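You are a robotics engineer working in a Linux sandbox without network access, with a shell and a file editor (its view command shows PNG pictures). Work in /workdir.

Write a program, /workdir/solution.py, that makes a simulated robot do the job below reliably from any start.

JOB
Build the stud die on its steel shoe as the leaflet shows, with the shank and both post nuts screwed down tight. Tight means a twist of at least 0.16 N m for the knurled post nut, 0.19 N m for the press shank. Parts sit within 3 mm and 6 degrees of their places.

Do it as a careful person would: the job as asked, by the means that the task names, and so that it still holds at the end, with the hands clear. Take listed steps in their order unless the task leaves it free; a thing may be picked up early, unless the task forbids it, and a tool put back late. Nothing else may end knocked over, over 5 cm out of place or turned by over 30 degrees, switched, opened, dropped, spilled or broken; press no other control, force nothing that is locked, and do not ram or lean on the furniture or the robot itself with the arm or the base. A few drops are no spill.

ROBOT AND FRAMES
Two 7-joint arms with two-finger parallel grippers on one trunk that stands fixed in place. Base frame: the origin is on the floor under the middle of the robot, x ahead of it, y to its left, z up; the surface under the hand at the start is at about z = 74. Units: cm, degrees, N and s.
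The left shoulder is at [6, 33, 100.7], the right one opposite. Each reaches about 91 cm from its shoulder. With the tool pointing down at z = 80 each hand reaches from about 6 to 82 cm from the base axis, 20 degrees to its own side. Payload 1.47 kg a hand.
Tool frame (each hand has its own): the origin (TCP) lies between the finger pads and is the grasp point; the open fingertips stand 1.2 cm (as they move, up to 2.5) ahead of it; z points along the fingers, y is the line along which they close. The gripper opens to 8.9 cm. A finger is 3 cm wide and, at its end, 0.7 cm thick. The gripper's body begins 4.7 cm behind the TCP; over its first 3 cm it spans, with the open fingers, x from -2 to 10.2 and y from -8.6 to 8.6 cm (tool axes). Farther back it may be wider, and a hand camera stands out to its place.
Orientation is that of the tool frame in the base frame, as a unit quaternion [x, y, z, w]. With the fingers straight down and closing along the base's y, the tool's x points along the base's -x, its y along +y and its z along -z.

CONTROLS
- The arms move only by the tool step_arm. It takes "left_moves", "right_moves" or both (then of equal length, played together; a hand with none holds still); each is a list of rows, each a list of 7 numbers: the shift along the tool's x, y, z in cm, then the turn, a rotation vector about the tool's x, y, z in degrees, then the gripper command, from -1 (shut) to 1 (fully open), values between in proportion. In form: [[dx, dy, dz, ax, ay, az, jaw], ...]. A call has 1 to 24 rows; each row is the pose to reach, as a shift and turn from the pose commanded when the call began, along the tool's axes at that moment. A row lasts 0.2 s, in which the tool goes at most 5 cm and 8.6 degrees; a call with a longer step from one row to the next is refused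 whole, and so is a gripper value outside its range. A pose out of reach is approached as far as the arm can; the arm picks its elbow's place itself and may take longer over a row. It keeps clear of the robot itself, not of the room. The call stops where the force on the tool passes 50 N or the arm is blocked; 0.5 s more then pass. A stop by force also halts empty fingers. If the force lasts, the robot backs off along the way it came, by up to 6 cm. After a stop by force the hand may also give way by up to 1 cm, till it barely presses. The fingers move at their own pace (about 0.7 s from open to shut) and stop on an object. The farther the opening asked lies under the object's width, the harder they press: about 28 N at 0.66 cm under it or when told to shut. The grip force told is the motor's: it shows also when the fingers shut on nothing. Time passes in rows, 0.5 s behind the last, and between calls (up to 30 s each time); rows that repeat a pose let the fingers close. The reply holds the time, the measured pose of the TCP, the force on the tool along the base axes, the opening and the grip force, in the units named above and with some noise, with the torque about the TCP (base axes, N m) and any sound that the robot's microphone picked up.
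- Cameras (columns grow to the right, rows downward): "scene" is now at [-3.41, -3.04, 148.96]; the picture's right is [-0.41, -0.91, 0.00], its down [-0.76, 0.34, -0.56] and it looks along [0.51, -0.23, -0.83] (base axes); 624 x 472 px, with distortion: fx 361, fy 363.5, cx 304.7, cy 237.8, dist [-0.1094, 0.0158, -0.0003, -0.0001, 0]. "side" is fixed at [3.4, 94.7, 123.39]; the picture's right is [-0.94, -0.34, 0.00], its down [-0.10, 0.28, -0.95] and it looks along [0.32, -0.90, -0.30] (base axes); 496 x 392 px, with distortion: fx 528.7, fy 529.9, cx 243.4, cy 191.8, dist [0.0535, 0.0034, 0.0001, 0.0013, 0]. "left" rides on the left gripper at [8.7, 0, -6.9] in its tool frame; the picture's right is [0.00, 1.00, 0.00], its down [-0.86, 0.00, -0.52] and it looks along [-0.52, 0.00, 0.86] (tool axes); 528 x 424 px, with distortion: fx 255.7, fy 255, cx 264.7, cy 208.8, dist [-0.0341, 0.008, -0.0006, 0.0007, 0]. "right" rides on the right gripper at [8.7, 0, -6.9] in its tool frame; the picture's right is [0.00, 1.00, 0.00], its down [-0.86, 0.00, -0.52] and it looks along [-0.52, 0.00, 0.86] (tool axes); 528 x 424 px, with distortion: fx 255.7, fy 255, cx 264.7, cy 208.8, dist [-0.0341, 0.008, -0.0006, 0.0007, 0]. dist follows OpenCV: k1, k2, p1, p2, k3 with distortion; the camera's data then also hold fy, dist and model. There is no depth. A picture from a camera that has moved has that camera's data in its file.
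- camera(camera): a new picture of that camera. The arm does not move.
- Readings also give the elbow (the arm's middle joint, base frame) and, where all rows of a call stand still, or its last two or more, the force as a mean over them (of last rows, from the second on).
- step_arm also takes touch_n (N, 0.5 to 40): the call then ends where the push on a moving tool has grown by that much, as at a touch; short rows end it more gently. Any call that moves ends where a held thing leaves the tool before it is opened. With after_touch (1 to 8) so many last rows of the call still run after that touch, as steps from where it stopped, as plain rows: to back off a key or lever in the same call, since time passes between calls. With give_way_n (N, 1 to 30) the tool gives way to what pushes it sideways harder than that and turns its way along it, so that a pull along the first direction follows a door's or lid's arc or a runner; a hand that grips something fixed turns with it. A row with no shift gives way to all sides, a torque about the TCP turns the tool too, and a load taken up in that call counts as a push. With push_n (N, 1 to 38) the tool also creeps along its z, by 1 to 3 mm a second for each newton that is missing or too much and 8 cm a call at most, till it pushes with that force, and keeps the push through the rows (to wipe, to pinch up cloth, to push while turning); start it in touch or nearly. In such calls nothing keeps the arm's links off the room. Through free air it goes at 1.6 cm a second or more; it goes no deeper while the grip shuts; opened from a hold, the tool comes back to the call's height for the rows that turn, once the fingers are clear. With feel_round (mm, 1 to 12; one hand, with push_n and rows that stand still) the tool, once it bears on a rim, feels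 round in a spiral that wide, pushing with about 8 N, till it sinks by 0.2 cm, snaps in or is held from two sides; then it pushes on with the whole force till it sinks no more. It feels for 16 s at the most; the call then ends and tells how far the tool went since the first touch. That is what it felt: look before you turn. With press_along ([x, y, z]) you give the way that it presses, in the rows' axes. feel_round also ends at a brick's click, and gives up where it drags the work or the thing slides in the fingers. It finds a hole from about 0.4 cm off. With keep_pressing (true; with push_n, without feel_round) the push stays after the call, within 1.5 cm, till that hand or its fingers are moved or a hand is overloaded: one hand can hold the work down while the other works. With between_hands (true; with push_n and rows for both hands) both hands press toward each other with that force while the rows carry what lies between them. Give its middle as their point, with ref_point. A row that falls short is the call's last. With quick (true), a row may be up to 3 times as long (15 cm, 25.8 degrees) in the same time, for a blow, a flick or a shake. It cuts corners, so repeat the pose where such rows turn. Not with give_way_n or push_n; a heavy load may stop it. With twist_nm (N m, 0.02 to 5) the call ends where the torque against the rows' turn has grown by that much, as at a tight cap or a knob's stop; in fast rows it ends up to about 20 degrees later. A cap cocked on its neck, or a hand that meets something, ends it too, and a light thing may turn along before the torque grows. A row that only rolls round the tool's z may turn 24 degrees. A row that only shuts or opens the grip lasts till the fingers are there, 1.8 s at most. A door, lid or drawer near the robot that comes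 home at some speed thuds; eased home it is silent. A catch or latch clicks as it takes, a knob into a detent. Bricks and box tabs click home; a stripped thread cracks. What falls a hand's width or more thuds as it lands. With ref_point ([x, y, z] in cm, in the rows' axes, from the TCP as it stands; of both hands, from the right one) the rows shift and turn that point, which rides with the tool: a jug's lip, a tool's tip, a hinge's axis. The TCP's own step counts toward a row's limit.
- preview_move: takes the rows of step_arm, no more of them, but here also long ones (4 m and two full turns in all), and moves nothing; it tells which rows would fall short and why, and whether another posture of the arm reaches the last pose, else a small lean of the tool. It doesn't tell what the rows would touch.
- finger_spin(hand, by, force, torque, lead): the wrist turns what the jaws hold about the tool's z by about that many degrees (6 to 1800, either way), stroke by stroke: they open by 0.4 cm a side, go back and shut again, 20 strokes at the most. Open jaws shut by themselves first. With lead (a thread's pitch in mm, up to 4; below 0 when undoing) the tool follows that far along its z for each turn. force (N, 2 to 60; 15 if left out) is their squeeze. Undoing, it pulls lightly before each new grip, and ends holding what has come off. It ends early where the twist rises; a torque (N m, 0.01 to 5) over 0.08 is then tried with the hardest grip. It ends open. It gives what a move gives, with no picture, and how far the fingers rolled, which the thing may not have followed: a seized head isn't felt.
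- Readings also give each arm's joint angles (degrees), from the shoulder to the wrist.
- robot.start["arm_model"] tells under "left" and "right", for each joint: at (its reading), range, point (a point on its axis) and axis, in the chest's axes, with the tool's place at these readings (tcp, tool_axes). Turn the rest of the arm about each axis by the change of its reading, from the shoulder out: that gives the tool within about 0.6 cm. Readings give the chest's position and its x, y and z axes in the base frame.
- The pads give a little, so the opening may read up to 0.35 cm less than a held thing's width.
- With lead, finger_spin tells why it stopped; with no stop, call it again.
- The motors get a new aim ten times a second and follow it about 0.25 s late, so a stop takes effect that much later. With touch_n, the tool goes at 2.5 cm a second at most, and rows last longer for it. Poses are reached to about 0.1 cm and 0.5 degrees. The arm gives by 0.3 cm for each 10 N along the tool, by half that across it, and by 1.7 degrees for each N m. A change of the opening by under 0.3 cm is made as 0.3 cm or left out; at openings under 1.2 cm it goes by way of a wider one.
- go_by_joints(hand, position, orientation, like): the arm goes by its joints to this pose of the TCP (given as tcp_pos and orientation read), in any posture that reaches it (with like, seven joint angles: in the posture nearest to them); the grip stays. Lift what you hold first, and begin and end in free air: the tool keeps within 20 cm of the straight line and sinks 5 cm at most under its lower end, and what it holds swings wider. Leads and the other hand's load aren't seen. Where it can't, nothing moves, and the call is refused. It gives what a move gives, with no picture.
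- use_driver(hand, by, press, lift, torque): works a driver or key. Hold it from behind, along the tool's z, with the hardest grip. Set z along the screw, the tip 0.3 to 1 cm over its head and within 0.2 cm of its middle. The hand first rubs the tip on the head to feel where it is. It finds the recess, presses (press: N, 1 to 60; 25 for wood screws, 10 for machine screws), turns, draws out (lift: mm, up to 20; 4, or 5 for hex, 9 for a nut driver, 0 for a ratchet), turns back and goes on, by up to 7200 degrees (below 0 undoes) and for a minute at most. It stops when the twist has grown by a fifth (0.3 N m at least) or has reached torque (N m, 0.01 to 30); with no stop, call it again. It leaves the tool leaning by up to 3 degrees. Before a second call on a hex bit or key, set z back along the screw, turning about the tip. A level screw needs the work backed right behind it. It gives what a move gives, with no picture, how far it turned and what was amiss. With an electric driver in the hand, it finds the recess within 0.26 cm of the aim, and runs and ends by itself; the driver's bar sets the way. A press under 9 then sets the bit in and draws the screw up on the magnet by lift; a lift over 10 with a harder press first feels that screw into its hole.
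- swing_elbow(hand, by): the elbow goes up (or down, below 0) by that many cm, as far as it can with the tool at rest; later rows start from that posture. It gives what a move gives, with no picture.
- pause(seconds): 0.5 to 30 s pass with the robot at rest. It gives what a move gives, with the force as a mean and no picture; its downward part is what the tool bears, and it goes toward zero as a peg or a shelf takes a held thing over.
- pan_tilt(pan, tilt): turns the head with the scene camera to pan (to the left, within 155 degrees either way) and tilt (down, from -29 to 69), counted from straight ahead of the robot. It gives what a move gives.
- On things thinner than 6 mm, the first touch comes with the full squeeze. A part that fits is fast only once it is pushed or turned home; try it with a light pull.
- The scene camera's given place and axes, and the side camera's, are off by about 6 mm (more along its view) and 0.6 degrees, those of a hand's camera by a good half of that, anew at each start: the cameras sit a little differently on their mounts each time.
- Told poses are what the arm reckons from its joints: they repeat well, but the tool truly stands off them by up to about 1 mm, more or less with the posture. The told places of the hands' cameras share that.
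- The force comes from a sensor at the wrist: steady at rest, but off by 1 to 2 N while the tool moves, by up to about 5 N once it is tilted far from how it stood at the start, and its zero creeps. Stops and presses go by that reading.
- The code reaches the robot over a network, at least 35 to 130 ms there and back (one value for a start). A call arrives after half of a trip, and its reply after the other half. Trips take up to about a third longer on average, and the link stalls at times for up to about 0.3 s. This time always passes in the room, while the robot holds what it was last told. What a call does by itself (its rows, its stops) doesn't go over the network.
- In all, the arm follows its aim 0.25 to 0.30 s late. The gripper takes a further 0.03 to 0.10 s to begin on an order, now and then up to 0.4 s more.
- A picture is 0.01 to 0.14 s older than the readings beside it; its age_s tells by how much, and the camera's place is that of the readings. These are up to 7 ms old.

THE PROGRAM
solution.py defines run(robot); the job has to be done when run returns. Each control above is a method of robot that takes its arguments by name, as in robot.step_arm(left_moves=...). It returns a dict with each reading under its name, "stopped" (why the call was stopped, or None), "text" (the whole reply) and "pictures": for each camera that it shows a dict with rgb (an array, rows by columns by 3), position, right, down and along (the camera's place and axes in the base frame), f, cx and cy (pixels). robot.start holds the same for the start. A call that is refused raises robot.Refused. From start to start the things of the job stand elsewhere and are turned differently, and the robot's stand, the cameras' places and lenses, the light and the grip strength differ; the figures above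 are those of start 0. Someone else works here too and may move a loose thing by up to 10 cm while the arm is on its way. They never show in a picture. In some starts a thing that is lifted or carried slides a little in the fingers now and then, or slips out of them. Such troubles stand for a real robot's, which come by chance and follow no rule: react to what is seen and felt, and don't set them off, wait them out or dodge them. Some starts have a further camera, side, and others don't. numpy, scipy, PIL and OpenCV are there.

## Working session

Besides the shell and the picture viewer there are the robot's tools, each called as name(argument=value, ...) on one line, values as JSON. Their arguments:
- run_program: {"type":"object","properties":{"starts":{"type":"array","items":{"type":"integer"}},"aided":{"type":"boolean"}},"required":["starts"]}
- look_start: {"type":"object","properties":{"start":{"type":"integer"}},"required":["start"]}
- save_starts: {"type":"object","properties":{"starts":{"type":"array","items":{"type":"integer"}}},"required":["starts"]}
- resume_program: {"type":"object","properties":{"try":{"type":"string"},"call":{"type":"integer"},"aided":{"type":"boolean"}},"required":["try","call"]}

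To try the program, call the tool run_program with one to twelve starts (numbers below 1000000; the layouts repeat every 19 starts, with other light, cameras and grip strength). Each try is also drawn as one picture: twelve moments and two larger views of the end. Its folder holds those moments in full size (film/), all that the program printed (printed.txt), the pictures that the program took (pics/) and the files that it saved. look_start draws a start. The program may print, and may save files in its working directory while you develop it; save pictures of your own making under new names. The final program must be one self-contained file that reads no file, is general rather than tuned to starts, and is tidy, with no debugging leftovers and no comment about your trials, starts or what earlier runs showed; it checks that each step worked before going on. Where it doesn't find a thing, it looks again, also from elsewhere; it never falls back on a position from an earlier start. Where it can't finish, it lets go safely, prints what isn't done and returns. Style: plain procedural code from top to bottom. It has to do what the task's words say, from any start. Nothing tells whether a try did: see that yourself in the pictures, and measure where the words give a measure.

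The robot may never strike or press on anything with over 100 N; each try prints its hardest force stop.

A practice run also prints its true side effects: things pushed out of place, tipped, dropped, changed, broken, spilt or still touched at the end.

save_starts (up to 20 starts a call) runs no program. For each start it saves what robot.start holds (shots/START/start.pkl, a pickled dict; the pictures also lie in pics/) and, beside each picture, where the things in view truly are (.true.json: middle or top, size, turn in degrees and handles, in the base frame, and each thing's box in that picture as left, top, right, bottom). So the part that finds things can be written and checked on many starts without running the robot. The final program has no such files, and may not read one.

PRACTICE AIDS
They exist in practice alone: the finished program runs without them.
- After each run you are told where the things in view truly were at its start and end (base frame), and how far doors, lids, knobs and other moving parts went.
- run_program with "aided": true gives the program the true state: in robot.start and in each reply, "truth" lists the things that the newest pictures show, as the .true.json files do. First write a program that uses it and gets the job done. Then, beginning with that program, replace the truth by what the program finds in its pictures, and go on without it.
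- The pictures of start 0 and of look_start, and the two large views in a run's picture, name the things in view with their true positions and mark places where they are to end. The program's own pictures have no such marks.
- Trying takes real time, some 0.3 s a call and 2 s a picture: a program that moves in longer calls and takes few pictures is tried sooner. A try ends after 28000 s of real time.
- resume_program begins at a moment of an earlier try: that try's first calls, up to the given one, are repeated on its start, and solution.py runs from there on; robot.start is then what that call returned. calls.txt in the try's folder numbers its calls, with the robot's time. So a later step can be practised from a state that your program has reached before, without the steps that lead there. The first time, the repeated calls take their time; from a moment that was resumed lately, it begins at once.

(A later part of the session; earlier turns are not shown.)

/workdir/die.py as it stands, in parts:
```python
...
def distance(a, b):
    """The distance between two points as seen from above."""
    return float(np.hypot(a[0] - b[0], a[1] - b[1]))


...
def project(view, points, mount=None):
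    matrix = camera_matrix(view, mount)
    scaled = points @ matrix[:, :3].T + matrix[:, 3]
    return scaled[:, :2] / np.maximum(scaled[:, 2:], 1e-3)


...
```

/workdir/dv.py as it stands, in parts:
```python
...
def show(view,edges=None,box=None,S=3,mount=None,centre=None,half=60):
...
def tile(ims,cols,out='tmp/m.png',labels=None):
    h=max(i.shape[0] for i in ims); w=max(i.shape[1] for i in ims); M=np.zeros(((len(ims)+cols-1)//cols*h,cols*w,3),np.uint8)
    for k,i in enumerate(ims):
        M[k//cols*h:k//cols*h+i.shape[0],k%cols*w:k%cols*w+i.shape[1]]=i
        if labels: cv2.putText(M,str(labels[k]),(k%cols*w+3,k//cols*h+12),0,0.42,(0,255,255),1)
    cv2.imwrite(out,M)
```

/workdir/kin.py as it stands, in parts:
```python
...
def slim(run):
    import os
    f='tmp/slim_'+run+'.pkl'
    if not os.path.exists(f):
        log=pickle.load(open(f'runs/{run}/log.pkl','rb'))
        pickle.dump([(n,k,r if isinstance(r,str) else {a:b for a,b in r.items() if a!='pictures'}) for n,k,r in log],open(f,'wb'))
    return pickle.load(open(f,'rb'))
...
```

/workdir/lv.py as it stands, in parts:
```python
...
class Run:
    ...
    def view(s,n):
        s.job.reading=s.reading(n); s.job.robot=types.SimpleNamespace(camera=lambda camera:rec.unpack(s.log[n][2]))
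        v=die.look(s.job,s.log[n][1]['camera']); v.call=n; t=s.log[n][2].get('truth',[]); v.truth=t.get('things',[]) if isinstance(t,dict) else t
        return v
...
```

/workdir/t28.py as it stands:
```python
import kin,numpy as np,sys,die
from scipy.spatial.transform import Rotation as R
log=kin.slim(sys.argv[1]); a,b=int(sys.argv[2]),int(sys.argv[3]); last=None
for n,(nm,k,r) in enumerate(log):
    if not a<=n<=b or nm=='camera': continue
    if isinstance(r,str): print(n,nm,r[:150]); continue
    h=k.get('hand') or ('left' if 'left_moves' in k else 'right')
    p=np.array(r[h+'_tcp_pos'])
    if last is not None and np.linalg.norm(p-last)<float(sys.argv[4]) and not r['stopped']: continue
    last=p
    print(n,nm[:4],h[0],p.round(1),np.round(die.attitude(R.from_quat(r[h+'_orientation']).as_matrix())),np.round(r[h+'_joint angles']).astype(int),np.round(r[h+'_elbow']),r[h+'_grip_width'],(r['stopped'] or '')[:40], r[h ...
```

run_program(starts=[90,91,92,93,94,95,96,97,98,99,100,101], aided=true)

```text
start 90: the program ran to its end; ended at 2336 s after 902 calls; force stops 0; side effects: none; picture: runs/023_start90/film.png
truly, at the start (base frame, cm): bronze pilot middle [47.8, -13.0, 75.6], turned -120.0 degrees; nest pin middle [42.0, 12.0, 76.0], turned -90.0 degrees; nest pin middle [42.0, 8.0, 76.0], turned -90.0 degrees; nest pin middle [42.0, 4.0, 76.0], turned -90.0 degrees; nest pin middle [42.0, 0.0, 76.0], turned -90.0 degrees; punch plate middle [29.8, -21.8, 76.1], turned -102.0 degrees; keeper plate middle [51.6, -36.3, 74.5], turned -98.0 degrees; anvil middle [32.4, -2.7, 75.3], turned -114.0 degrees; stop collar middle [41.1, -9.1, 75.3], turned -110.0 degrees; die spring middle [57.6, -53.1, 76.2], turned 118.0 degrees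; punch middle [46.0, 12.0, 76.7], turned -90.0 degrees; headed dowel middle [46.0, 4.0, 76.4], turned -90.0 degrees; anvil middle [39.0, 19.1, 75.3], turned -131.0 degrees; stop collar middle [28.8, 11.9, 75.3], turned 138.0 degrees; die spring middle [25.4, -49.1, 76.2], turned -113.0 degrees; punch middle [46.0, 8.0, 76.7], turned -90.0 degrees
truly, at the end (base frame, cm): 
the part slipped out of the fingers; looking again / the anvil is not where it was; looking again / the part slipped out of the fingers; looking again / the anvil was not gripped; looking again / the part slipped out of the fingers; looking again / the part slipped out of the fingers; looking again / The die is built, and the shank and both nuts are tight.

start 91: the program ran to its end; ended at 1889 s after 669 calls; force stops 0; side effects: none; picture: runs/023_start91/film.png
truly, at the start (base frame, cm): bronze pilot middle [70.7, 17.0, 75.6], turned 32.0 degrees; nest pin middle [52.0, 22.0, 76.0], turned -90.0 degrees; nest pin middle [52.0, 18.0, 76.0], turned -90.0 degrees; nest pin middle [52.0, 14.0, 76.0], turned -90.0 degrees; nest pin middle [52.0, 10.0, 76.0], turned -90.0 degrees; punch plate middle [36.5, -10.6, 76.1], turned -86.0 degrees; keeper plate middle [66.7, -49.0, 74.5], turned 29.0 degrees; anvil middle [52.6, 3.6, 75.3], turned 21.0 degrees; stop collar middle [37.6, 4.8, 75.3], turned 117.0 degrees; die spring middle [58.5, -16.1, 76.2], turned -2.0 degrees; punch middle [56.0, 22.0, 76.7], turned -90.0 degrees; headed dowel middle [56.0, 14.0, 76.4], turned -90.0 degrees; anvil middle [63.2, 16.4, 75.3], turned -132.0 degrees; stop collar middle [57.0, -1.8, 75.3], turned -111.0 degrees; die spring middle [62.5, -23.0, 76.2], turned 96.0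 degrees; punch middle [56.0, 18.0, 76.7], turned -90.0 degrees
truly, at the end (base frame, cm): bronze pilot middle [50.0, -14.9, 76.9], turned -17.0 degrees; nest pin middle [53.1, -18.7, 77.0], turned -70.0 degrees; nest pin middle [46.9, -18.8, 77.0], turned -130.0 degrees; nest pin middle [53.1, -11.2, 77.0], turned 60.0 degrees; nest pin middle [46.9, -11.2, 77.0], turned -120.0 degrees; punch plate middle [50.0, -14.9, 85.6], turned -90.0 degrees; keeper plate middle [50.0, -14.9, 86.3], turned 90.0 degrees; anvil middle [50.0, -19.6, 76.6], turned -138.0 degrees; stop collar middle [50.0, -6.2, 77.8], turned 90.0 degrees; die spring middle [50.0, -6.2, 81.2], turned -31.0 degrees; punch middle [50.0, -19.6, 83.3], turned -54.0 degrees; headed dowel middle [50.0, -12.4, 85.9], turned -80.0 degrees; anvil middle [50.0, -10.4, 76.6], turned -102.0 degrees; stop collar middle [50.0, -23.8, 77.8], turned -139.0 degrees; die spring middle [50.1, -23.8, 81.2], turned 83.0 degrees; punch middle [50.0, -10.3, 83.3], turned -100.0 degrees
the die spring was not gripped; looking again / the part slipped out of the fingers; looking again / The die is built, and the shank and both nuts are tight.

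start 92: the program ran to its end; ended at 1650 s after 544 calls; force stops 0; side effects: none; picture: runs/023_start92/film.png
truly, at the start (base frame, cm): bronze pilot middle [72.8, 15.5, 75.6], turned 12.0 degrees; nest pin middle [52.0, 27.0, 76.0], turned -90.0 degrees; nest pin middle [52.0, 23.0, 76.0], turned -90.0 degrees; nest pin middle [52.0, 19.0, 76.0], turned -90.0 degrees; nest pin middle [52.0, 15.0, 76.0], turned -90.0 degrees; punch plate middle [38.8, -14.3, 76.1], turned -91.0 degrees; keeper plate middle [43.2, -39.9, 74.5], turned 10.0 degrees; anvil middle [37.8, 26.8, 75.3], turned 101.0 degrees; stop collar middle [38.4, 19.4, 75.3], turned -164.0 degrees; die spring middle [54.3, -41.3, 76.2], turned 19.0 degrees; punch middle [56.0, 27.0, 76.7], turned -90.0 degrees; headed dowel middle [56.0, 19.0, 76.4], turned -90.0 degrees; anvil middle [43.3, 7.0, 75.3], turned 112.0 degrees; stop collar middle [54.9, 4.6, 75.3], turned -56.0 degrees; die spring middle [39.3, -32.1, 76.2], turned 84.0 degrees; punch middle [56.0, 23.0, 76.7], turned -90.0 degrees
truly, at the end (base frame, cm): bronze pilot middle [50.0, -10.0, 76.9], turned -38.0 degrees; nest pin middle [53.1, -13.8, 77.0], turned -70.0 degrees; nest pin middle [46.9, -13.8, 77.0], turned -130.0 degrees; nest pin middle [53.1, -6.2, 77.0], turned 60.0 degrees; nest pin middle [46.9, -6.2, 77.0], turned -120.0 degrees; punch plate middle [50.0, -10.0, 85.6], turned -90.0 degrees; keeper plate middle [50.0, -10.0, 86.3], turned 90.0 degrees; anvil middle [50.1, -14.6, 76.6], turned 50.0 degrees; stop collar middle [50.0, -1.2, 77.8], turned -177.0 degrees; die spring middle [50.0, -1.2, 81.2], turned 71.0 degrees; punch middle [50.0, -14.6, 83.3], turned -160.0 degrees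; headed dowel middle [50.0, -12.5, 85.9], turned -149.0 degrees; anvil middle [50.0, -5.4, 76.6], turned 101.0 degrees; stop collar middle [50.0, -18.8, 77.8], turned -116.0 degrees; die spring middle [50.0, -18.8, 81.2], turned 103.0 degrees; punch middle [50.0, -5.4, 83.3], turned -90.0 degrees
The die is built, and the shank and both nuts are tight.

start 93: the program ran to its end; ended at 1831 s after 656 calls; force stops 0; side effects: none; picture: runs/023_start93/film.png
truly, at the start (base frame, cm): bronze pilot middle [45.8, 3.4, 75.6], turned -163.0 degrees; nest pin middle [62.0, 27.0, 76.0], turned -90.0 degrees; nest pin middle [62.0, 23.0, 76.0], turned -90.0 degrees; nest pin middle [62.0, 19.0, 76.0], turned -90.0 degrees; nest pin middle [62.0, 15.0, 76.0], turned -90.0 degrees; punch plate middle [46.4, -15.9, 76.1], turned -85.0 degrees; keeper plate middle [65.5, -45.4, 74.5], turned -162.0 degrees; anvil middle [49.6, 34.9, 75.3], turned 88.0 degrees; stop collar middle [49.2, 24.5, 75.3], turned 155.0 degrees; die spring middle [50.7, -47.5, 76.2], turned 128.0 degrees; punch middle [66.0, 27.0, 76.7], turned -90.0 degrees; headed dowel middle [66.0, 19.0, 76.4], turned -90.0 degrees; anvil middle [60.4, 33.0, 75.3], turned -162.0 degrees; stop collar middle [77.8, 13.2, 75.3], turned 98.0 degrees; die spring middle [49.3, -41.2, 76.2], turned -91.0 degrees; punch middle [66.0, 23.0, 76.7], turned -90.0 degrees
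truly, at the end (base frame, cm): bronze pilot middle [60.0, -10.0, 76.9], turned -143.0 degrees; nest pin middle [63.1, -13.8, 77.0], turned -170.0 degrees; nest pin middle [56.9, -13.8, 77.0], turned -120.0 degrees; nest pin middle [56.9, -6.2, 77.0], turned -100.0 degrees; nest pin middle [63.1, -6.2, 77.0], turned 150.0 degrees; punch plate middle [60.0, -10.0, 85.6], turned -90.0 degrees; keeper plate middle [60.0, -10.0, 86.3], turned -90.0 degrees; anvil middle [60.0, -5.4, 76.6], turned -154.0 degrees; stop collar middle [60.0, -1.2, 77.8], turned 117.0 degrees; die spring middle [60.1, -1.2, 81.2], turned -161.0 degrees; punch middle [60.0, -14.6, 83.3], turned -159.0 degrees; headed dowel middle [60.0, -12.5, 85.9], turned -169.0 degrees; anvil middle [60.0, -14.6, 76.6], turned 78.0 degrees; stop collar middle [60.0, -18.8, 77.8], turned 156.0 degrees; die spring middle [60.0, -18.8, 81.2], turned -71.0 degrees; punch middle [60.0, -5.4, 83.3], turned -99.0 degrees
the anvil was not gripped; looking again / the nest pin is not seen at its seat; looking again / The die is built, and the shank and both nuts are tight.

start 94: the program ran to its end; ended at 3548 s after 2194 calls; force stops 0; side effects: none; picture: runs/023_start94/film.png
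truly, at the start (base frame, cm): bronze pilot middle [51.9, -4.3, 75.6], turned -8.0 degrees; nest pin middle [52.0, 17.0, 76.0], turned -90.0 degrees; nest pin middle [52.0, 13.0, 76.0], turned -90.0 degrees; nest pin middle [52.0, 9.0, 76.0], turned -90.0 degrees; nest pin middle [52.0, 5.0, 76.0], turned -90.0 degrees; punch plate middle [38.0, -18.3, 76.1], turned -92.0 degrees; keeper plate middle [73.6, -43.4, 74.5], turned 51.0 degrees; anvil middle [34.5, 12.6, 75.3], turned 52.0 degrees; stop collar middle [43.0, -3.4, 75.3], turned -80.0 degrees; die spring middle [43.0, -37.2, 76.2], turned 57.0 degrees; punch middle [56.0, 17.0, 76.7], turned -90.0 degrees; headed dowel middle [56.0, 9.0, 76.4], turned -90.0 degrees; anvil middle [35.7, 23.5, 75.3], turned -67.0 degrees; stop collar middle [41.8, 5.1, 75.3], turned 154.0 degrees; die spring middle [64.7, -30.9, 76.2], turned -152.0 degrees; punch middle [56.0, 13.0, 76.7], turned -90.0 degrees
truly, at the end (base frame, cm): bronze pilot middle [51.9, -4.3, 75.6], turned -8.0 degrees; nest pin middle [52.0, 17.0, 76.0], turned -90.0 degrees; nest pin middle [52.0, 13.0, 76.0], turned -90.0 degrees; nest pin middle [52.0, 9.0, 76.0], turned -90.0 degrees; nest pin middle [52.0, 5.0, 76.0], turned -90.0 degrees; punch plate middle [38.0, -18.3, 76.1], turned -92.0 degrees; keeper plate middle [73.6, -43.4, 74.5], turned 51.0 degrees; anvil middle [50.2, -15.2, 77.3], turned -18.0 degrees; stop collar middle [43.0, -3.4, 75.3], turned -80.0 degrees; die spring middle [43.0, -37.2, 76.2], turned 57.0 degrees; punch middle [56.0, 17.0, 76.7], turned -90.0 degrees; headed dowel middle [56.0, 9.0, 76.4], turned -90.0 degrees; anvil middle [63.3, -19.6, 75.3], turned -76.0 degrees; stop collar middle [41.8,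 5.1, 75.3], turned 154.0 degrees; die spring middle [64.7, -30.9, 76.2], turned -152.0 degrees; punch middle [56.0, 13.0, 76.7], turned -90.0 degrees
the part slipped out of the fingers; looking again / the anvil cannot be reached; looking again / the anvil cannot be reached; looking again / the anvil cannot be reached; looking again / the anvil cannot be reached; looking again / the anvil cannot be reached; looking again / the anvil cannot be reached; looking again / the anvil cannot be reached; looking again / the anvil does not go home; looking again / the anvil does not go home; looking again / the anvil does not go home; looking again /

start 95: the program ran to its end; ended at 1641 s after 548 calls; force stops 0; side effects: none; picture: runs/023_start95/film.png
truly, at the start (base frame, cm): bronze pilot middle [36.5, -0.9, 75.6], turned 69.0 degrees; nest pin middle [52.0, 7.0, 76.0], turned -90.0 degrees; nest pin middle [52.0, 3.0, 76.0], turned -90.0 degrees; nest pin middle [52.0, -1.0, 76.0], turned -90.0 degrees; nest pin middle [52.0, -5.0, 76.0], turned -90.0 degrees; punch plate middle [35.9, -27.3, 76.1], turned -80.0 degrees; keeper plate middle [37.9, -61.1, 74.5], turned -116.0 degrees; anvil middle [34.2, -7.3, 75.3], turned 154.0 degrees; stop collar middle [60.8, -22.7, 75.3], turned -19.0 degrees; die spring middle [53.3, -50.2, 76.2], turned -16.0 degrees; punch middle [56.0, 7.0, 76.7], turned -90.0 degrees; headed dowel middle [56.0, -1.0, 76.4], turned -90.0 degrees; anvil middle [40.4, 15.2, 75.3], turned 163.0 degrees; stop collar middle [36.4, 9.3, 75.3], turned -175.0 degrees; die spring middle [59.8, -28.4, 76.2], turned -134.0 degrees; punch middle [56.0, 3.0, 76.7], turned -90.0 degrees
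truly, at the end (base frame, cm): bronze pilot middle [50.0, -30.0, 76.9], turned 79.0 degrees; nest pin middle [53.1, -33.8, 77.0], turned -90.0 degrees; nest pin middle [46.9, -33.8, 77.0], turned -130.0 degrees; nest pin middle [53.1, -26.2, 77.0], turned -110.0 degrees; nest pin middle [46.9, -26.2, 77.0], turned -70.0 degrees; punch plate middle [50.0, -30.0, 85.6], turned -90.0 degrees; keeper plate middle [50.1, -30.0, 86.3], turned 89.0 degrees; anvil middle [50.0, -25.4, 76.6], turned 173.0 degrees; stop collar middle [50.0, -38.8, 77.8], turned -1.0 degrees; die spring middle [50.0, -21.2, 81.2], turned 19.0 degrees; punch middle [50.0, -25.4, 83.3], turned -80.0 degrees; headed dowel middle [50.1, -27.5, 85.9], turned -100.0 degrees; anvil middle [50.0, -34.6, 76.6], turned 33.0 degrees; stop collar middle [50.0, -21.2, 77.8], turned 163.0 degrees; die spring middle [50.0, -38.8, 81.2], turned 127.0 degrees; punch middle [50.0, -34.6, 83.3], turned 100.0 degrees
The die is built, and the shank and both nuts are tight.

start 96: the program ran to its end; ended at 1727 s after 592 calls; force stops 0; side effects: none; picture: runs/023_start96/film.png
truly, at the start (base frame, cm): bronze pilot middle [63.1, 15.2, 75.6], turned -65.0 degrees; nest pin middle [52.0, 17.0, 76.0], turned -90.0 degrees; nest pin middle [52.0, 13.0, 76.0], turned -90.0 degrees; nest pin middle [52.0, 9.0, 76.0], turned -90.0 degrees; nest pin middle [52.0, 5.0, 76.0], turned -90.0 degrees; punch plate middle [35.4, -20.5, 76.1], turned -85.0 degrees; keeper plate middle [47.4, -48.2, 74.5], turned -21.0 degrees; anvil middle [41.8, 1.2, 75.3], turned -174.0 degrees; stop collar middle [51.7, -3.3, 75.3], turned 128.0 degrees; die spring middle [62.3, -26.7, 76.2], turned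 -145.0 degrees; punch middle [56.0, 17.0, 76.7], turned -90.0 degrees; headed dowel middle [56.0, 9.0, 76.4], turned -90.0 degrees; anvil middle [60.9, -8.6, 75.3], turned -68.0 degrees; stop collar middle [37.1, 15.4, 75.3], turned -129.0 degrees; die spring middle [40.9, -37.7, 76.2], turned -34.0 degrees; punch middle [56.0, 13.0, 76.7], turned -90.0 degrees
truly, at the end (base frame, cm): bronze pilot middle [50.0, -20.0, 76.9], turned -105.0 degrees; nest pin middle [53.1, -16.2, 77.0], turned -100.0 degrees; nest pin middle [53.1, -23.8, 77.0], turned -90.0 degrees; nest pin middle [46.9, -23.8, 77.0], turned -130.0 degrees; nest pin middle [46.9, -16.2, 77.0], turned -70.0 degrees; punch plate middle [50.0, -20.0, 85.6], turned -90.0 degrees; keeper plate middle [49.9, -20.0, 86.3], turned 90.0 degrees; anvil middle [50.0, -15.4, 76.6], turned -155.0 degrees; stop collar middle [50.0, -11.2, 77.8], turned 88.0 degrees; die spring middle [50.0, -28.8, 81.2], turned -143.0 degrees; punch middle [49.9, -24.6, 83.3], turned -38.0 degrees; headed dowel middle [49.9, -17.5, 85.9], turned -70.0 degrees; anvil middle [50.0, -24.5, 76.6], turned -148.0 degrees; stop collar middle [50.0, -28.8, 77.8], turned -169.0 degrees; die spring middle [50.0, -11.2, 81.2], turned 5.0 degrees; punch middle [49.9, -15.4, 83.3], turned -80.0 degrees
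the die spring was not gripped; looking again / the punch is not seen at its seat; looking again / The die is built, and the shank and both nuts are tight.

start 97: the program ran to its end; ended at 1752 s after 594 calls; force stops 0; side effects: none; picture: runs/023_start97/film.png
truly, at the start (base frame, cm): bronze pilot middle [40.8, -16.3, 75.6], turned 68.0 degrees; nest pin middle [57.0, 7.0, 76.0], turned -90.0 degrees; nest pin middle [57.0, 3.0, 76.0], turned -90.0 degrees; nest pin middle [57.0, -1.0, 76.0], turned -90.0 degrees; nest pin middle [57.0, -5.0, 76.0], turned -90.0 degrees; punch plate middle [42.2, -37.2, 76.1], turned -83.0 degrees; keeper plate middle [57.8, -72.7, 74.5], turned -7.0 degrees; anvil middle [48.4, 0.1, 75.3], turned -110.0 degrees; stop collar middle [68.2, -7.2, 75.3], turned 10.0 degrees; die spring middle [58.2, -49.5, 76.2], turned -81.0 degrees; punch middle [61.0, 7.0, 76.7], turned -90.0 degrees; headed dowel middle [61.0, -1.0, 76.4], turned -90.0 degrees; anvil middle [65.3, 13.4, 75.3], turned -77.0 degrees; stop collar middle [41.1, -1.0, 75.3], turned -115.0 degrees; die spring middle [35.3, -55.9, 76.2], turned -133.0 degrees; punch middle [61.0, 3.0, 76.7], turned -90.0 degrees
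truly, at the end (base frame, cm): bronze pilot middle [55.0, -30.0, 76.9], turned 110.0 degrees; nest pin middle [58.1, -33.8, 77.0], turned -100.0 degrees; nest pin middle [51.9, -33.8, 77.0], turned -130.0 degrees; nest pin middle [58.1, -26.2, 77.0], turned -110.0 degrees; nest pin middle [51.9, -26.2, 77.0], turned -70.0 degrees; punch plate middle [55.0, -30.0, 85.6], turned 90.0 degrees; keeper plate middle [55.0, -30.0, 86.3], turned 90.0 degrees; anvil middle [55.0, -34.5, 76.6], turned 152.0 degrees; stop collar middle [55.0, -38.8, 77.8], turned -15.0 degrees; die spring middle [55.1, -38.8, 81.2], turned -72.0 degrees; punch middle [55.0, -25.4, 83.3], turned -80.0 degrees; headed dowel middle [55.0, -27.5, 85.9], turned -80.0 degrees; anvil middle [55.0, -25.4, 76.6], turned -56.0 degrees; stop collar middle [55.0, -21.2, 77.8], turned -144.0 degrees; die spring middle [55.0, -21.2, 81.2], turned -84.0 degrees; punch middle [55.1, -34.6, 83.3], turned 130.0 degrees
the bronze pilot is in the way of the fingers; looking again / the nest pin is not seen at its seat; looking again / the punch is not seen at its seat; looking again / The die is built, and the shank and both nuts are tight.

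start 98: the program ran to its end; ended at 1794 s after 635 calls; force stops 0; side effects: none; picture: runs/023_start98/film.png
truly, at the start (base frame, cm): bronze pilot middle [43.1, 22.7, 75.6], turned 148.0 degrees; nest pin middle [57.0, 17.0, 76.0], turned -90.0 degrees; nest pin middle [57.0, 13.0, 76.0], turned -90.0 degrees; nest pin middle [57.0, 9.0, 76.0], turned -90.0 degrees; nest pin middle [57.0, 5.0, 76.0], turned -90.0 degrees; punch plate middle [41.4, -10.6, 76.1], turned -78.0 degrees; keeper plate middle [44.9, -64.5, 74.5], turned -95.0 degrees; anvil middle [67.7, 22.0, 75.3], turned -156.0 degrees; stop collar middle [73.6, 12.4, 75.3], turned 71.0 degrees; die spring middle [44.9, -43.4, 76.2], turned 85.0 degrees; punch middle [61.0, 17.0, 76.7], turned -90.0 degrees; headed dowel middle [61.0, 9.0, 76.4], turned -90.0 degrees; anvil middle [75.0, 4.6, 75.3], turned -11.0 degrees; stop collar middle [62.5, -10.4, 75.3], turned -42.0 degrees; die spring middle [38.9, -47.1, 76.2], turned 159.0 degrees; punch middle [61.0, 13.0, 76.7], turned -90.0 degrees
truly, at the end (base frame, cm): bronze pilot middle [55.0, -19.9, 76.9], turned 28.0 degrees; nest pin middle [51.9, -23.8, 77.0], turned -93.0 degrees; nest pin middle [58.1, -23.8, 77.0], turned -90.0 degrees; nest pin middle [58.1, -16.2, 77.0], turned 68.0 degrees; nest pin middle [51.9, -16.2, 77.0], turned -80.0 degrees; punch plate middle [55.0, -20.0, 85.6], turned -90.0 degrees; keeper plate middle [55.0, -20.0, 86.3], turned 90.0 degrees; anvil middle [55.0, -15.4, 76.6], turned -86.0 degrees; stop collar middle [55.0, -11.2, 77.8], turned -18.0 degrees; die spring middle [55.0, -28.8, 81.2], turned 108.0 degrees; punch middle [55.0, -15.4, 83.3], turned -81.0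 degrees; headed dowel middle [55.0, -22.5, 85.9], turned -40.0 degrees; anvil middle [55.0, -24.6, 76.6], turned -51.0 degrees; stop collar middle [55.0, -28.8, 77.8], turned -36.0 degrees; die spring middle [55.0, -11.2, 81.2], turned -160.0 degrees; punch middle [55.0, -24.6, 83.3], turned -79.0 degrees
the part slipped out of the fingers; looking again / the post nut was not gripped; looking again / The die is built, and the shank and both nuts are tight.

start 99: the program ran to its end; ended at 1715 s after 584 calls; force stops 0; side effects: none; picture: runs/023_start99/film.png
truly, at the start (base frame, cm): bronze pilot middle [41.9, 0.9, 75.6], turned 147.0 degrees; nest pin middle [47.0, 22.0, 76.0], turned -90.0 degrees; nest pin middle [47.0, 18.0, 76.0], turned -90.0 degrees; nest pin middle [47.0, 14.0, 76.0], turned -90.0 degrees; nest pin middle [47.0, 10.0, 76.0], turned -90.0 degrees; punch plate middle [31.4, -15.2, 76.1], turned -83.0 degrees; keeper plate middle [56.3, -16.7, 74.5], turned -57.0 degrees; anvil middle [28.0, 13.5, 75.3], turned -151.0 degrees; stop collar middle [42.5, 29.2, 75.3], turned 173.0 degrees; die spring middle [54.0, -28.6, 76.2], turned 29.0 degrees; punch middle [51.0, 22.0, 76.7], turned -90.0 degrees; headed dowel middle [51.0, 14.0, 76.4], turned -90.0 degrees; anvil middle [31.1, 2.7, 75.3], turned -48.0 degrees; stop collar middle [33.8, 11.1, 75.3], turned -65.0 degrees; die spring middle [50.4, -52.2, 76.2], turned -113.0 degrees; punch middle [51.0, 18.0, 76.7], turned -90.0 degrees
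truly, at the end (base frame, cm): bronze pilot middle [45.0, -15.0, 76.9], turned 123.0 degrees; nest pin middle [48.1, -18.8, 77.0], turned 169.0 degrees; nest pin middle [41.9, -18.8, 77.0], turned -120.0 degrees; nest pin middle [48.1, -11.2, 77.0], turned 50.0 degrees; nest pin middle [41.9, -11.2, 77.0], turned -120.0 degrees; punch plate middle [45.0, -15.0, 85.6], turned -90.0 degrees; keeper plate middle [45.1, -15.0, 86.3], turned 90.0 degrees; anvil middle [45.1, -19.5, 76.6], turned 132.0 degrees; stop collar middle [45.0, -23.8, 77.8], turned 49.0 degrees; die spring middle [45.0, -23.8, 81.2], turned 29.0 degrees; punch middle [45.1, -19.6, 83.3], turned -159.0 degrees; headed dowel middle [45.0, -17.5, 85.9], turned -50.0 degrees; anvil middle [45.0, -10.4, 76.6], turned -47.0 degrees; stop collar middle [45.0, -6.1, 77.8], turned -95.0 degrees; die spring middle [45.0, -6.2, 81.2], turned -63.0 degrees; punch middle [45.0, -10.4, 83.3], turned -80.0 degrees
the punch is not seen at its seat; looking again / The die is built, and the shank and both nuts are tight.

start 100: the program ran to its end; ended at 1935 s after 676 calls; force stops 0; side effects: none; picture: runs/023_start100/film.png
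truly, at the start (base frame, cm): bronze pilot middle [41.0, -0.7, 75.6], turned -90.0 degrees; nest pin middle [57.0, 22.0, 76.0], turned -90.0 degrees; nest pin middle [57.0, 18.0, 76.0], turned -90.0 degrees; nest pin middle [57.0, 14.0, 76.0], turned -90.0 degrees; nest pin middle [57.0, 10.0, 76.0], turned -90.0 degrees; punch plate middle [43.7, -19.8, 76.1], turned -91.0 degrees; keeper plate middle [46.2, -55.7, 74.5], turned 69.0 degrees; anvil middle [60.4, 2.2, 75.3], turned -161.0 degrees; stop collar middle [52.8, 3.5, 75.3], turned -154.0 degrees; die spring middle [47.7, -40.7, 76.2], turned 106.0 degrees; punch middle [61.0, 22.0, 76.7], turned -90.0 degrees; headed dowel middle [61.0, 14.0, 76.4], turned -90.0 degrees; anvil middle [65.4, -11.6, 75.3], turned -75.0 degrees; stop collar middle [80.3, 16.5, 75.3], turned 78.0 degrees; die spring middle [57.1, -47.8, 76.2], turned 115.0 degrees; punch middle [61.0, 18.0, 76.7], turned -90.0 degrees
truly, at the end (base frame, cm): bronze pilot middle [55.0, -15.0, 76.9], turned -70.0 degrees; nest pin middle [58.1, -18.8, 77.0], turned 170.0 degrees; nest pin middle [51.9, -18.8, 77.0], turned -100.0 degrees; nest pin middle [58.1, -11.2, 77.0], turned 50.0 degrees; nest pin middle [51.9, -11.2, 77.0], turned -70.0 degrees; punch plate middle [55.0, -15.0, 85.6], turned -90.0 degrees; keeper plate middle [55.0, -15.0, 86.3], turned -90.0 degrees; anvil middle [55.0, -19.6, 76.6], turned 109.0 degrees; stop collar middle [55.0, -6.2, 77.8], turned -163.0 degrees; die spring middle [55.0, -6.2, 81.2], turned 144.0 degrees; punch middle [55.0, -19.6, 83.3], turned -159.0 degrees; headed dowel middle [55.0, -17.5, 85.9], turned -36.0 degrees; anvil middle [55.0, -10.4, 76.6], turned -35.0 degrees; stop collar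 middle [55.0, -23.8, 77.8], turned -100.0 degrees; die spring middle [55.0, -23.8, 81.2], turned 147.0 degrees; punch middle [55.0, -10.4, 83.3], turned -90.0 degrees
the anvil was not gripped; looking again / the part slipped out of the fingers; looking again / the part slipped out of the fingers; looking again / The die is built, and the shank and both nuts are tight.

start 101: the program ran to its end; ended at 1679 s after 535 calls; force stops 0; side effects: none; picture: runs/023_start101/film.png
truly, at the start (base frame, cm): bronze pilot middle [64.1, -17.5, 75.6], turned 65.0 degrees; nest pin middle [57.0, 12.0, 76.0], turned -90.0 degrees; nest pin middle [57.0, 8.0, 76.0], turned -90.0 degrees; nest pin middle [57.0, 4.0, 76.0], turned -90.0 degrees; nest pin middle [57.0, 0.0, 76.0], turned -90.0 degrees; punch plate middle [43.4, -21.9, 76.1], turned -95.0 degrees; keeper plate middle [53.8, -62.7, 74.5], turned -158.0 degrees; anvil middle [55.2, -10.3, 75.3], turned 52.0 degrees; stop collar middle [45.8, 2.6, 75.3], turned -26.0 degrees; die spring middle [70.5, -48.9, 76.2], turned -168.0 degrees; punch middle [61.0, 12.0, 76.7], turned -90.0 degrees; headed dowel middle [61.0, 4.0, 76.4], turned -90.0 degrees; anvil middle [70.8, -11.1, 75.3], turned 99.0 degrees; stop collar middle [43.1, 12.0, 75.3], turned 146.0 degrees; die spring middle [66.2, -34.4, 76.2], turned -114.0 degrees; punch middle [61.0, 8.0, 76.7], turned -90.0 degrees
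truly, at the end (base frame, cm): bronze pilot middle [55.0, -25.0, 76.9], turned 125.0 degrees; nest pin middle [51.9, -21.2, 77.0], turned -100.0 degrees; nest pin middle [58.1, -28.8, 77.0], turned -90.0 degrees; nest pin middle [51.9, -28.8, 77.0], turned -130.0 degrees; nest pin middle [58.1, -21.2, 77.0], turned -110.0 degrees; punch plate middle [55.0, -25.0, 85.6], turned -90.0 degrees; keeper plate middle [55.0, -25.0, 86.3], turned -90.0 degrees; anvil middle [55.0, -29.6, 76.6], turned -132.0 degrees; stop collar middle [55.0, -33.8, 77.8], turned -72.0 degrees; die spring middle [55.0, -33.8, 81.2], turned -158.0 degrees; punch middle [55.0, -29.6, 83.3], turned 152.0 degrees; headed dowel middle [55.0, -22.5, 85.9], turned -71.0 degrees; anvil middle [55.0, -20.4, 76.6], turned 137.0 degrees; stop collar middle [55.0, -16.2, 77.8], turned 122.0 degrees; die spring middle [55.0, -16.2, 81.2], turned -92.0 degrees; punch middle [55.0, -20.4, 83.3], turned -81.0 degrees
The die is built, and the shank and both nuts are tight.
```

```bash
cd /workdir; cut -c1-200 runs/023_start94/out.txt | grep -v "^  again\|unfold" | sed -n 4,75p
```

```text
anvil 80.6 call 44
  sight anvil right 10 0.0 270 0.8 0.86 0.88 [-0.12  0.06] -0.0
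  down [ 0.02  0.05 -0.04] None
  grip 2.32 [-0.3  -0.    4.14] [0.1, 0.5, 0.1] [9.7, 35.1, 47.2, 119.7, -36.5, 32.0, -9.9]
the part slipped out of the fingers; looking again
TROUBLE at call 61 137.8 [ 49.84 -15.95  89.15] 0.0
  inspect anvil 0.46 0.29 [-0.21 -0.51  0.4 ] -90.2
  leads ['anvil'] [([50.2, -14.0], 0.43), ([34.5, 12.6], 0.0), ([49.5, 33.4], 0.0)]
  appraise anvil standing askew [ 50.1  -14.45  75.3 ] 0 0.55 0.33 [0.55, 0, 0.15]
  appraise anvil lying askew [34.19 14.74 74.  ] 80 0.04 0 [0.03, 0, 0.04]
  appraise anvil standing askew [49.17 34.59 74.6 ] 0 0.44 0.22 [0.44, 0, 0.22]
the anvil cannot be reached; looking again
TROUBLE at call 123 267.6 [49.56 33.34 86.  ] 8.87
  inspect anvil 0.4 0.3 [-0.55 -0.35 -0.16] -90.0
  leads ['anvil'] [([50.2, -14.0], 0.43), ([50.1, -14.5], 0.0), ([34.5, 12.6], 0.0), ([49.6, 33.4], 0.0)]
  appraise anvil standing askew [ 50.1  -14.48  75.3 ] 0 0.57 0.37 [0.57, 0, 0.12]
  appraise anvil lying askew [34.19 14.59 74.  ] 90 0.04 0 [0.03, 0, 0.04]
  appraise anvil standing askew [49.16 34.6  74.6 ] 0 0.44 0.24 [0.44, 0, 0.22]
the anvil cannot be reached; looking again
TROUBLE at call 182 404.9 [49.67 33.41 86.03] 8.87
  inspect anvil 0.39 0.27 [ 0.16 -0.57  0.12] -90.0
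  leads ['anvil'] [([50.2, -14.0], 0.42), ([50.1, -14.5], 0.0), ([50.1, -14.5], 0.0), ([34.5, 12.6], 0.0), ([49.5, 33.5], 0.0)]
  appraise anvil standing askew [ 50.09 -14.46  75.3 ] 0 0.57 0.32 [0.57, 0, 0.14]
  appraise anvil lying askew [34.19 14.74 74.  ] 80 0.03 0 [0.03, 0, 0.03]
  appraise anvil standing askew [49.16 34.61 74.6 ] 0 0.44 0.22 [0.44, 0, 0.22]
the anvil cannot be reached; looking again
TROUBLE at call 242 540.8 [49.57 33.47 86.  ] 8.87
  inspect anvil 0.41 0.33 [ 0.22 -0.56  0.06] -90.0
  leads ['anvil'] [([50.2, -14.0], 0.43), ([50.1, -14.5], 0.0), ([50.1, -14.5], 0.0), ([50.1, -14.5], 0.0), ([49.6, 33.4], 0.0)]
  appraise anvil standing askew [ 50.11 -14.44  75.3 ] 0 0.55 0.31 [0.55, 0, 0.15]
  appraise anvil standing askew [49.13 34.63 74.6 ] 0 0.44 0.22 [0.44, 0, 0.22]
the anvil cannot be reached; looking again
TROUBLE at call 297 665.4 [49.59 33.43 86.02] 8.87
  inspect anvil 0.41 0.25 [ 0.17 -0.56  0.14] -90.0
  leads ['anvil'] [([50.2, -14.0], 0.43), ([50.1, -14.4], 0.0), ([50.1, -14.5], 0.0), ([50.1, -14.5], 0.0), ([49.5, 33.4], 0.0)]
  appraise anvil standing askew [ 50.14 -14.47  75.3 ] 0 0.54 0.35 [0.54, 0, 0.14]
  appraise anvil standing askew [49.14 34.59 74.6 ] 0 0.44 0.22 [0.44, 0, 0.22]
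the anvil cannot be reached; looking again
TROUBLE at call 349 780.2 [49.46 33.37 86.  ] 8.87
  inspect anvil 0.4 0.29 [-0.22 -0.28  0.55] -90.0
  leads ['anvil'] [([50.2, -14.0], 0.42), ([50.1, -14.5], 0.0), ([50.1, -14.4], 0.0), ([50.1, -14.5], 0.0), ([49.6, 33.5], 0.0)]
  appraise anvil standing askew [ 50.08 -14.45  75.3 ] 0 0.54 0.31 [0.54, 0, 0.13]
  appraise anvil standing askew [49.12 34.65 74.6 ] 0 0.44 0.19 [0.44, 0, 0.22]
the anvil cannot be reached; looking again
TROUBLE at call 403 897.9 [49.61 33.52 86.02] 8.87
  inspect anvil 0.4 0.31 [-0.58 -0.35 -0.1 ] -90.0
  leads ['anvil'] [([50.2, -14.0], 0.43), ([50.1, -14.5], 0.0), ([50.1, -14.5], 0.0), ([50.1, -14.4], 0.0), ([49.5, 33.4], 0.0)]
  appraise anvil standing askew [ 50.15 -14.46  75.3 ] 0 0.55 0.32 [0.55, 0, 0.15]
  appraise anvil standing askew [49.11 34.6  74.6 ] 0 0.44 0.24 [0.44, 0, 0.23]
the anvil cannot be reached; looking again
TROUBLE at call 455 1012.8 [49.53 33.37 86.  ] 8.87
  inspect anvil 0.41 0.25 [-0.23 -0.32  0.6 ] -90.0
  leads ['anvil'] [([50.2, -14.0], 0.42), ([50.2, -14.5], 0.0), ([50.1, -14.5], 0.0), ([50.1, -14.5], 0.0), ([49.6, 33.5], 0.0)]
  appraise anvil standing askew [ 50.1  -14.46  75.3 ] 0 0.53 0.31 [0.53, 0, 0.15]
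  appraise anvil standing askew [49.15 34.57 74.6 ] 0 0.44 0.23 [0.44, 0, 0.22]
  sight anvil right 10 0.0 310 1.5 0.93 0.75 [-0.14 -0.08] -0.0
  down [0.01 0.03 0.04] None
  grip 2.41 [-0.29 -0.    4.06] [0.1, 0.4, 0.2] [65.8, 43.0, -8.1, 88.0, 20.1, 47.5, -83.4]
  held [-0.11 -0.01  0.01] [4.13 0.  ] [0.71, 0.36, 0.27, 0.13]
  base [0.01 0.03] 0.26 0.53
  lower 2.25 [0.02 0.04] [  3.1  -2.  -14.2]
  lower 2.21 [-0.14 -0.18] [  2.8  -1.7 -14.2]
  lower 2.21 [-0.19 -0.17] [  2.8  -1.8 -13.7]
  lower 2.22 [-0.13 -0.22] [  2.7  -1.6 -13.6]
  lower 2.27 [0.02 0.04] [  3.2  -1.8 -14.3]
  lower 2.28 [-0.02  0.  ] [  3.1  -1.8 -14.3]
  lower 2.27 [ 0.03 -0.02] [  3.2  -2.2 -14.8]
  held [-0.06 -0.02 -0.  ] [-0.17  0.  ] [0.16, 0.06, 0.06, 0.02]
  lower 2.2 [-0.08 -0.02] [ 0.6 -0.1 -2.3]
  lower 2.21 [0.03 0.02] [ 0.5  0.1 -2.5]
  held [ 0.04 -0.04  0.  ] [0.29 0.  ] [0.22, 0.08, -0.01, -0.03]
  lower 2.13 [ 0.02 -0.03] [-1.1 -0.2 -1.6]
```

View /workdir/runs/023_start90/film.png

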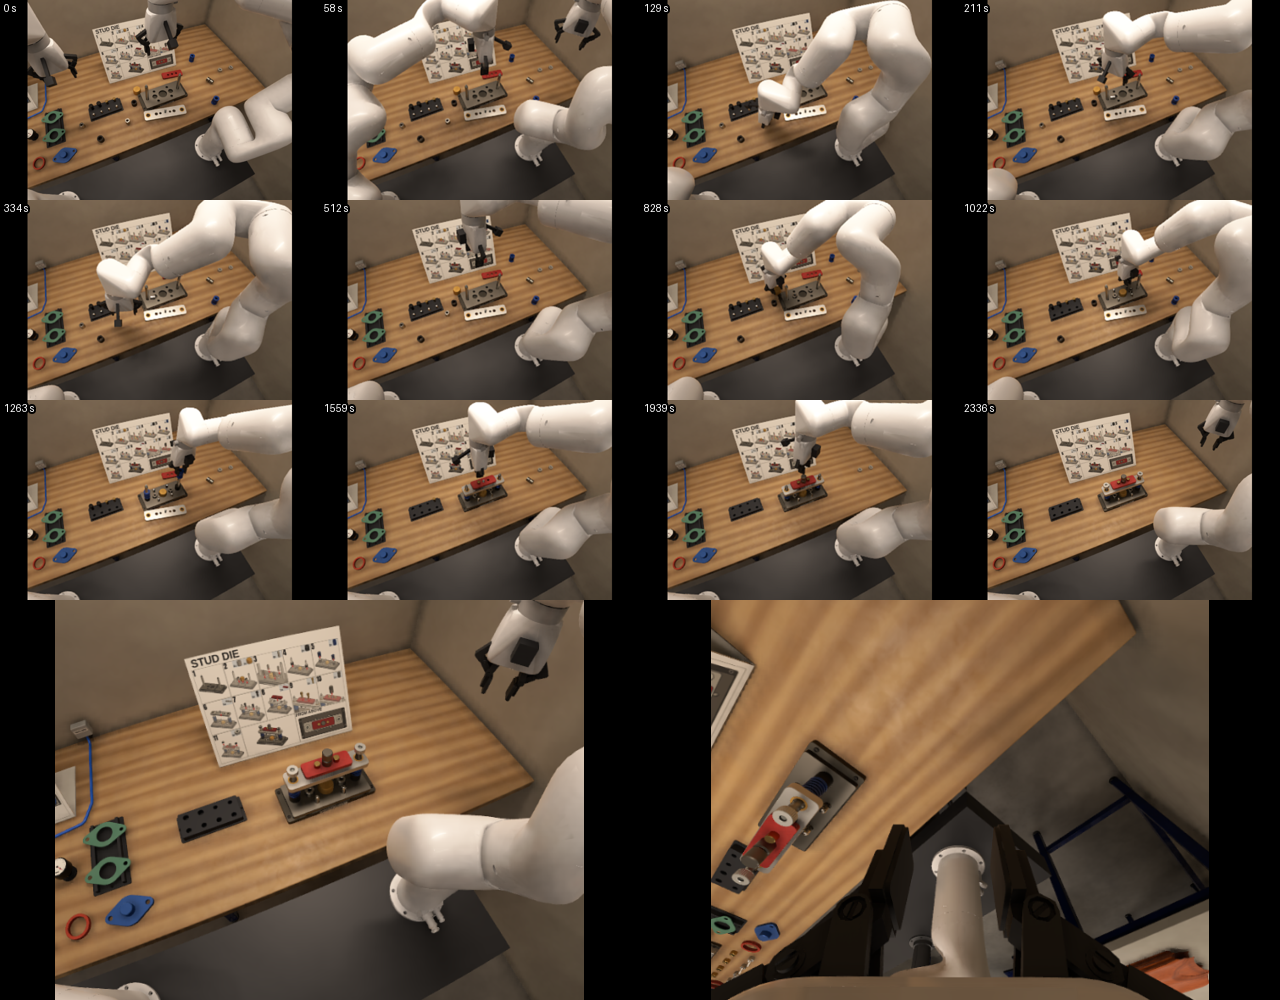

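```bash
cd /workdir; cat > t34.py <<'E'
# crops of camera calls a..b of a run round a point
import sys,lv
from dv import *
R=lv.Run(sys.argv[1]); a,b=int(sys.argv[2]),int(sys.argv[3]); p=eval(sys.argv[4]); kind=sys.argv[5] if len(sys.argv)>5 else 'anvil'
V=[R.view(n) for n in R.cams if a<=n<=b]; ims=[];L=[]
for v in V:
    u=project(v,np.array([p],float))[0]
    if 20<u[0]<508 and 20<u[1]<400: ims.append(show(v,centre=p,half=55,S=3)); L.append(v.call)
    t=[(x['centre'],x['tilt'],round(x.get('yaw',0))) for x in v.truth if x['name']==kind and distance(x['centre'],p)<6]
print(t); tile(ims[:12],4,labels=L)
E
python t34.py 023_start94 61 110 "(50.2,-15.2,77.3)"; python t28.py 023_start94 56 62 0; python - <<'E'
import kin
log=kin.slim('023_start94')
for n in (59,60,61,62,70):
    t=log[n][2].get('truth',[]); t=t.get('things',[]) if isinstance(t,dict) else t
    print(n,log[n][2]['stopped'],[x for x in t if x['name']=='anvil' and x['centre'][0]>40])
E
```

```text
[([50.0, -15.0, 77.2], 47, 6)]
57 step r [34.5 12.2 82.6] [-90.  10.] [  4  30  54 120 -31  37 -13] [ 23. -27. 124.] 3.68  
58 step r [34.5 12.2 78.1] [-90.  10.] [ 10  35  47 120 -36  32 -10] [ 25. -26. 123.] 3.68  
59 step r [34.5 12.2 78.1] [-90.  10.] [ 10  35  47 120 -36  32 -10] [ 25. -26. 123.] 2.32  
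60 step r [34.6 12.2 81.1] [-90.  10.] [  7  32  51 120 -32  35 -12] [ 24. -27. 124.] 2.32  
61 step r [ 49.8 -16.   89.2] [-120.   10.] [-66  12  86 131  -9  41 -34] [ 14. -37. 129.] 0.0 stopped in row 16 (right hand): the held [0.2, -0.4, 0.6]
62 step r [ 49.8 -15.9  93.2] [-120.   10.] [-81  14 102 128 -10  47 -33] [ 12. -38. 129.] 0.0  
59 None []
60 None []
61 stopped in row 16 (right hand): the held thing left the tool; the commanded pose is now the measured one [{'name': 'anvil', 'centre': [50.0, -15.0, 77.2], 'size': [2.4, 2.3, 2.6], 'yaw': 6.0, 'tilt': 47, 'foot_top_z': [75.2, 79.2]}]
62 None [{'name': 'anvil', 'centre': [50.0, -15.0, 77.2], 'size': [2.4, 2.3, 2.6], 'yaw': 6.0, 'tilt': 47, 'foot_top_z': [75.2, 79.2]}]
70 None [{'name': 'anvil', 'centre': [50.0, -15.0, 77.2], 'size': [2.4, 2.3, 2.6], 'yaw': 6.0, 'tilt': 47, 'foot_top_z': [75.2, 79.2]}]
```

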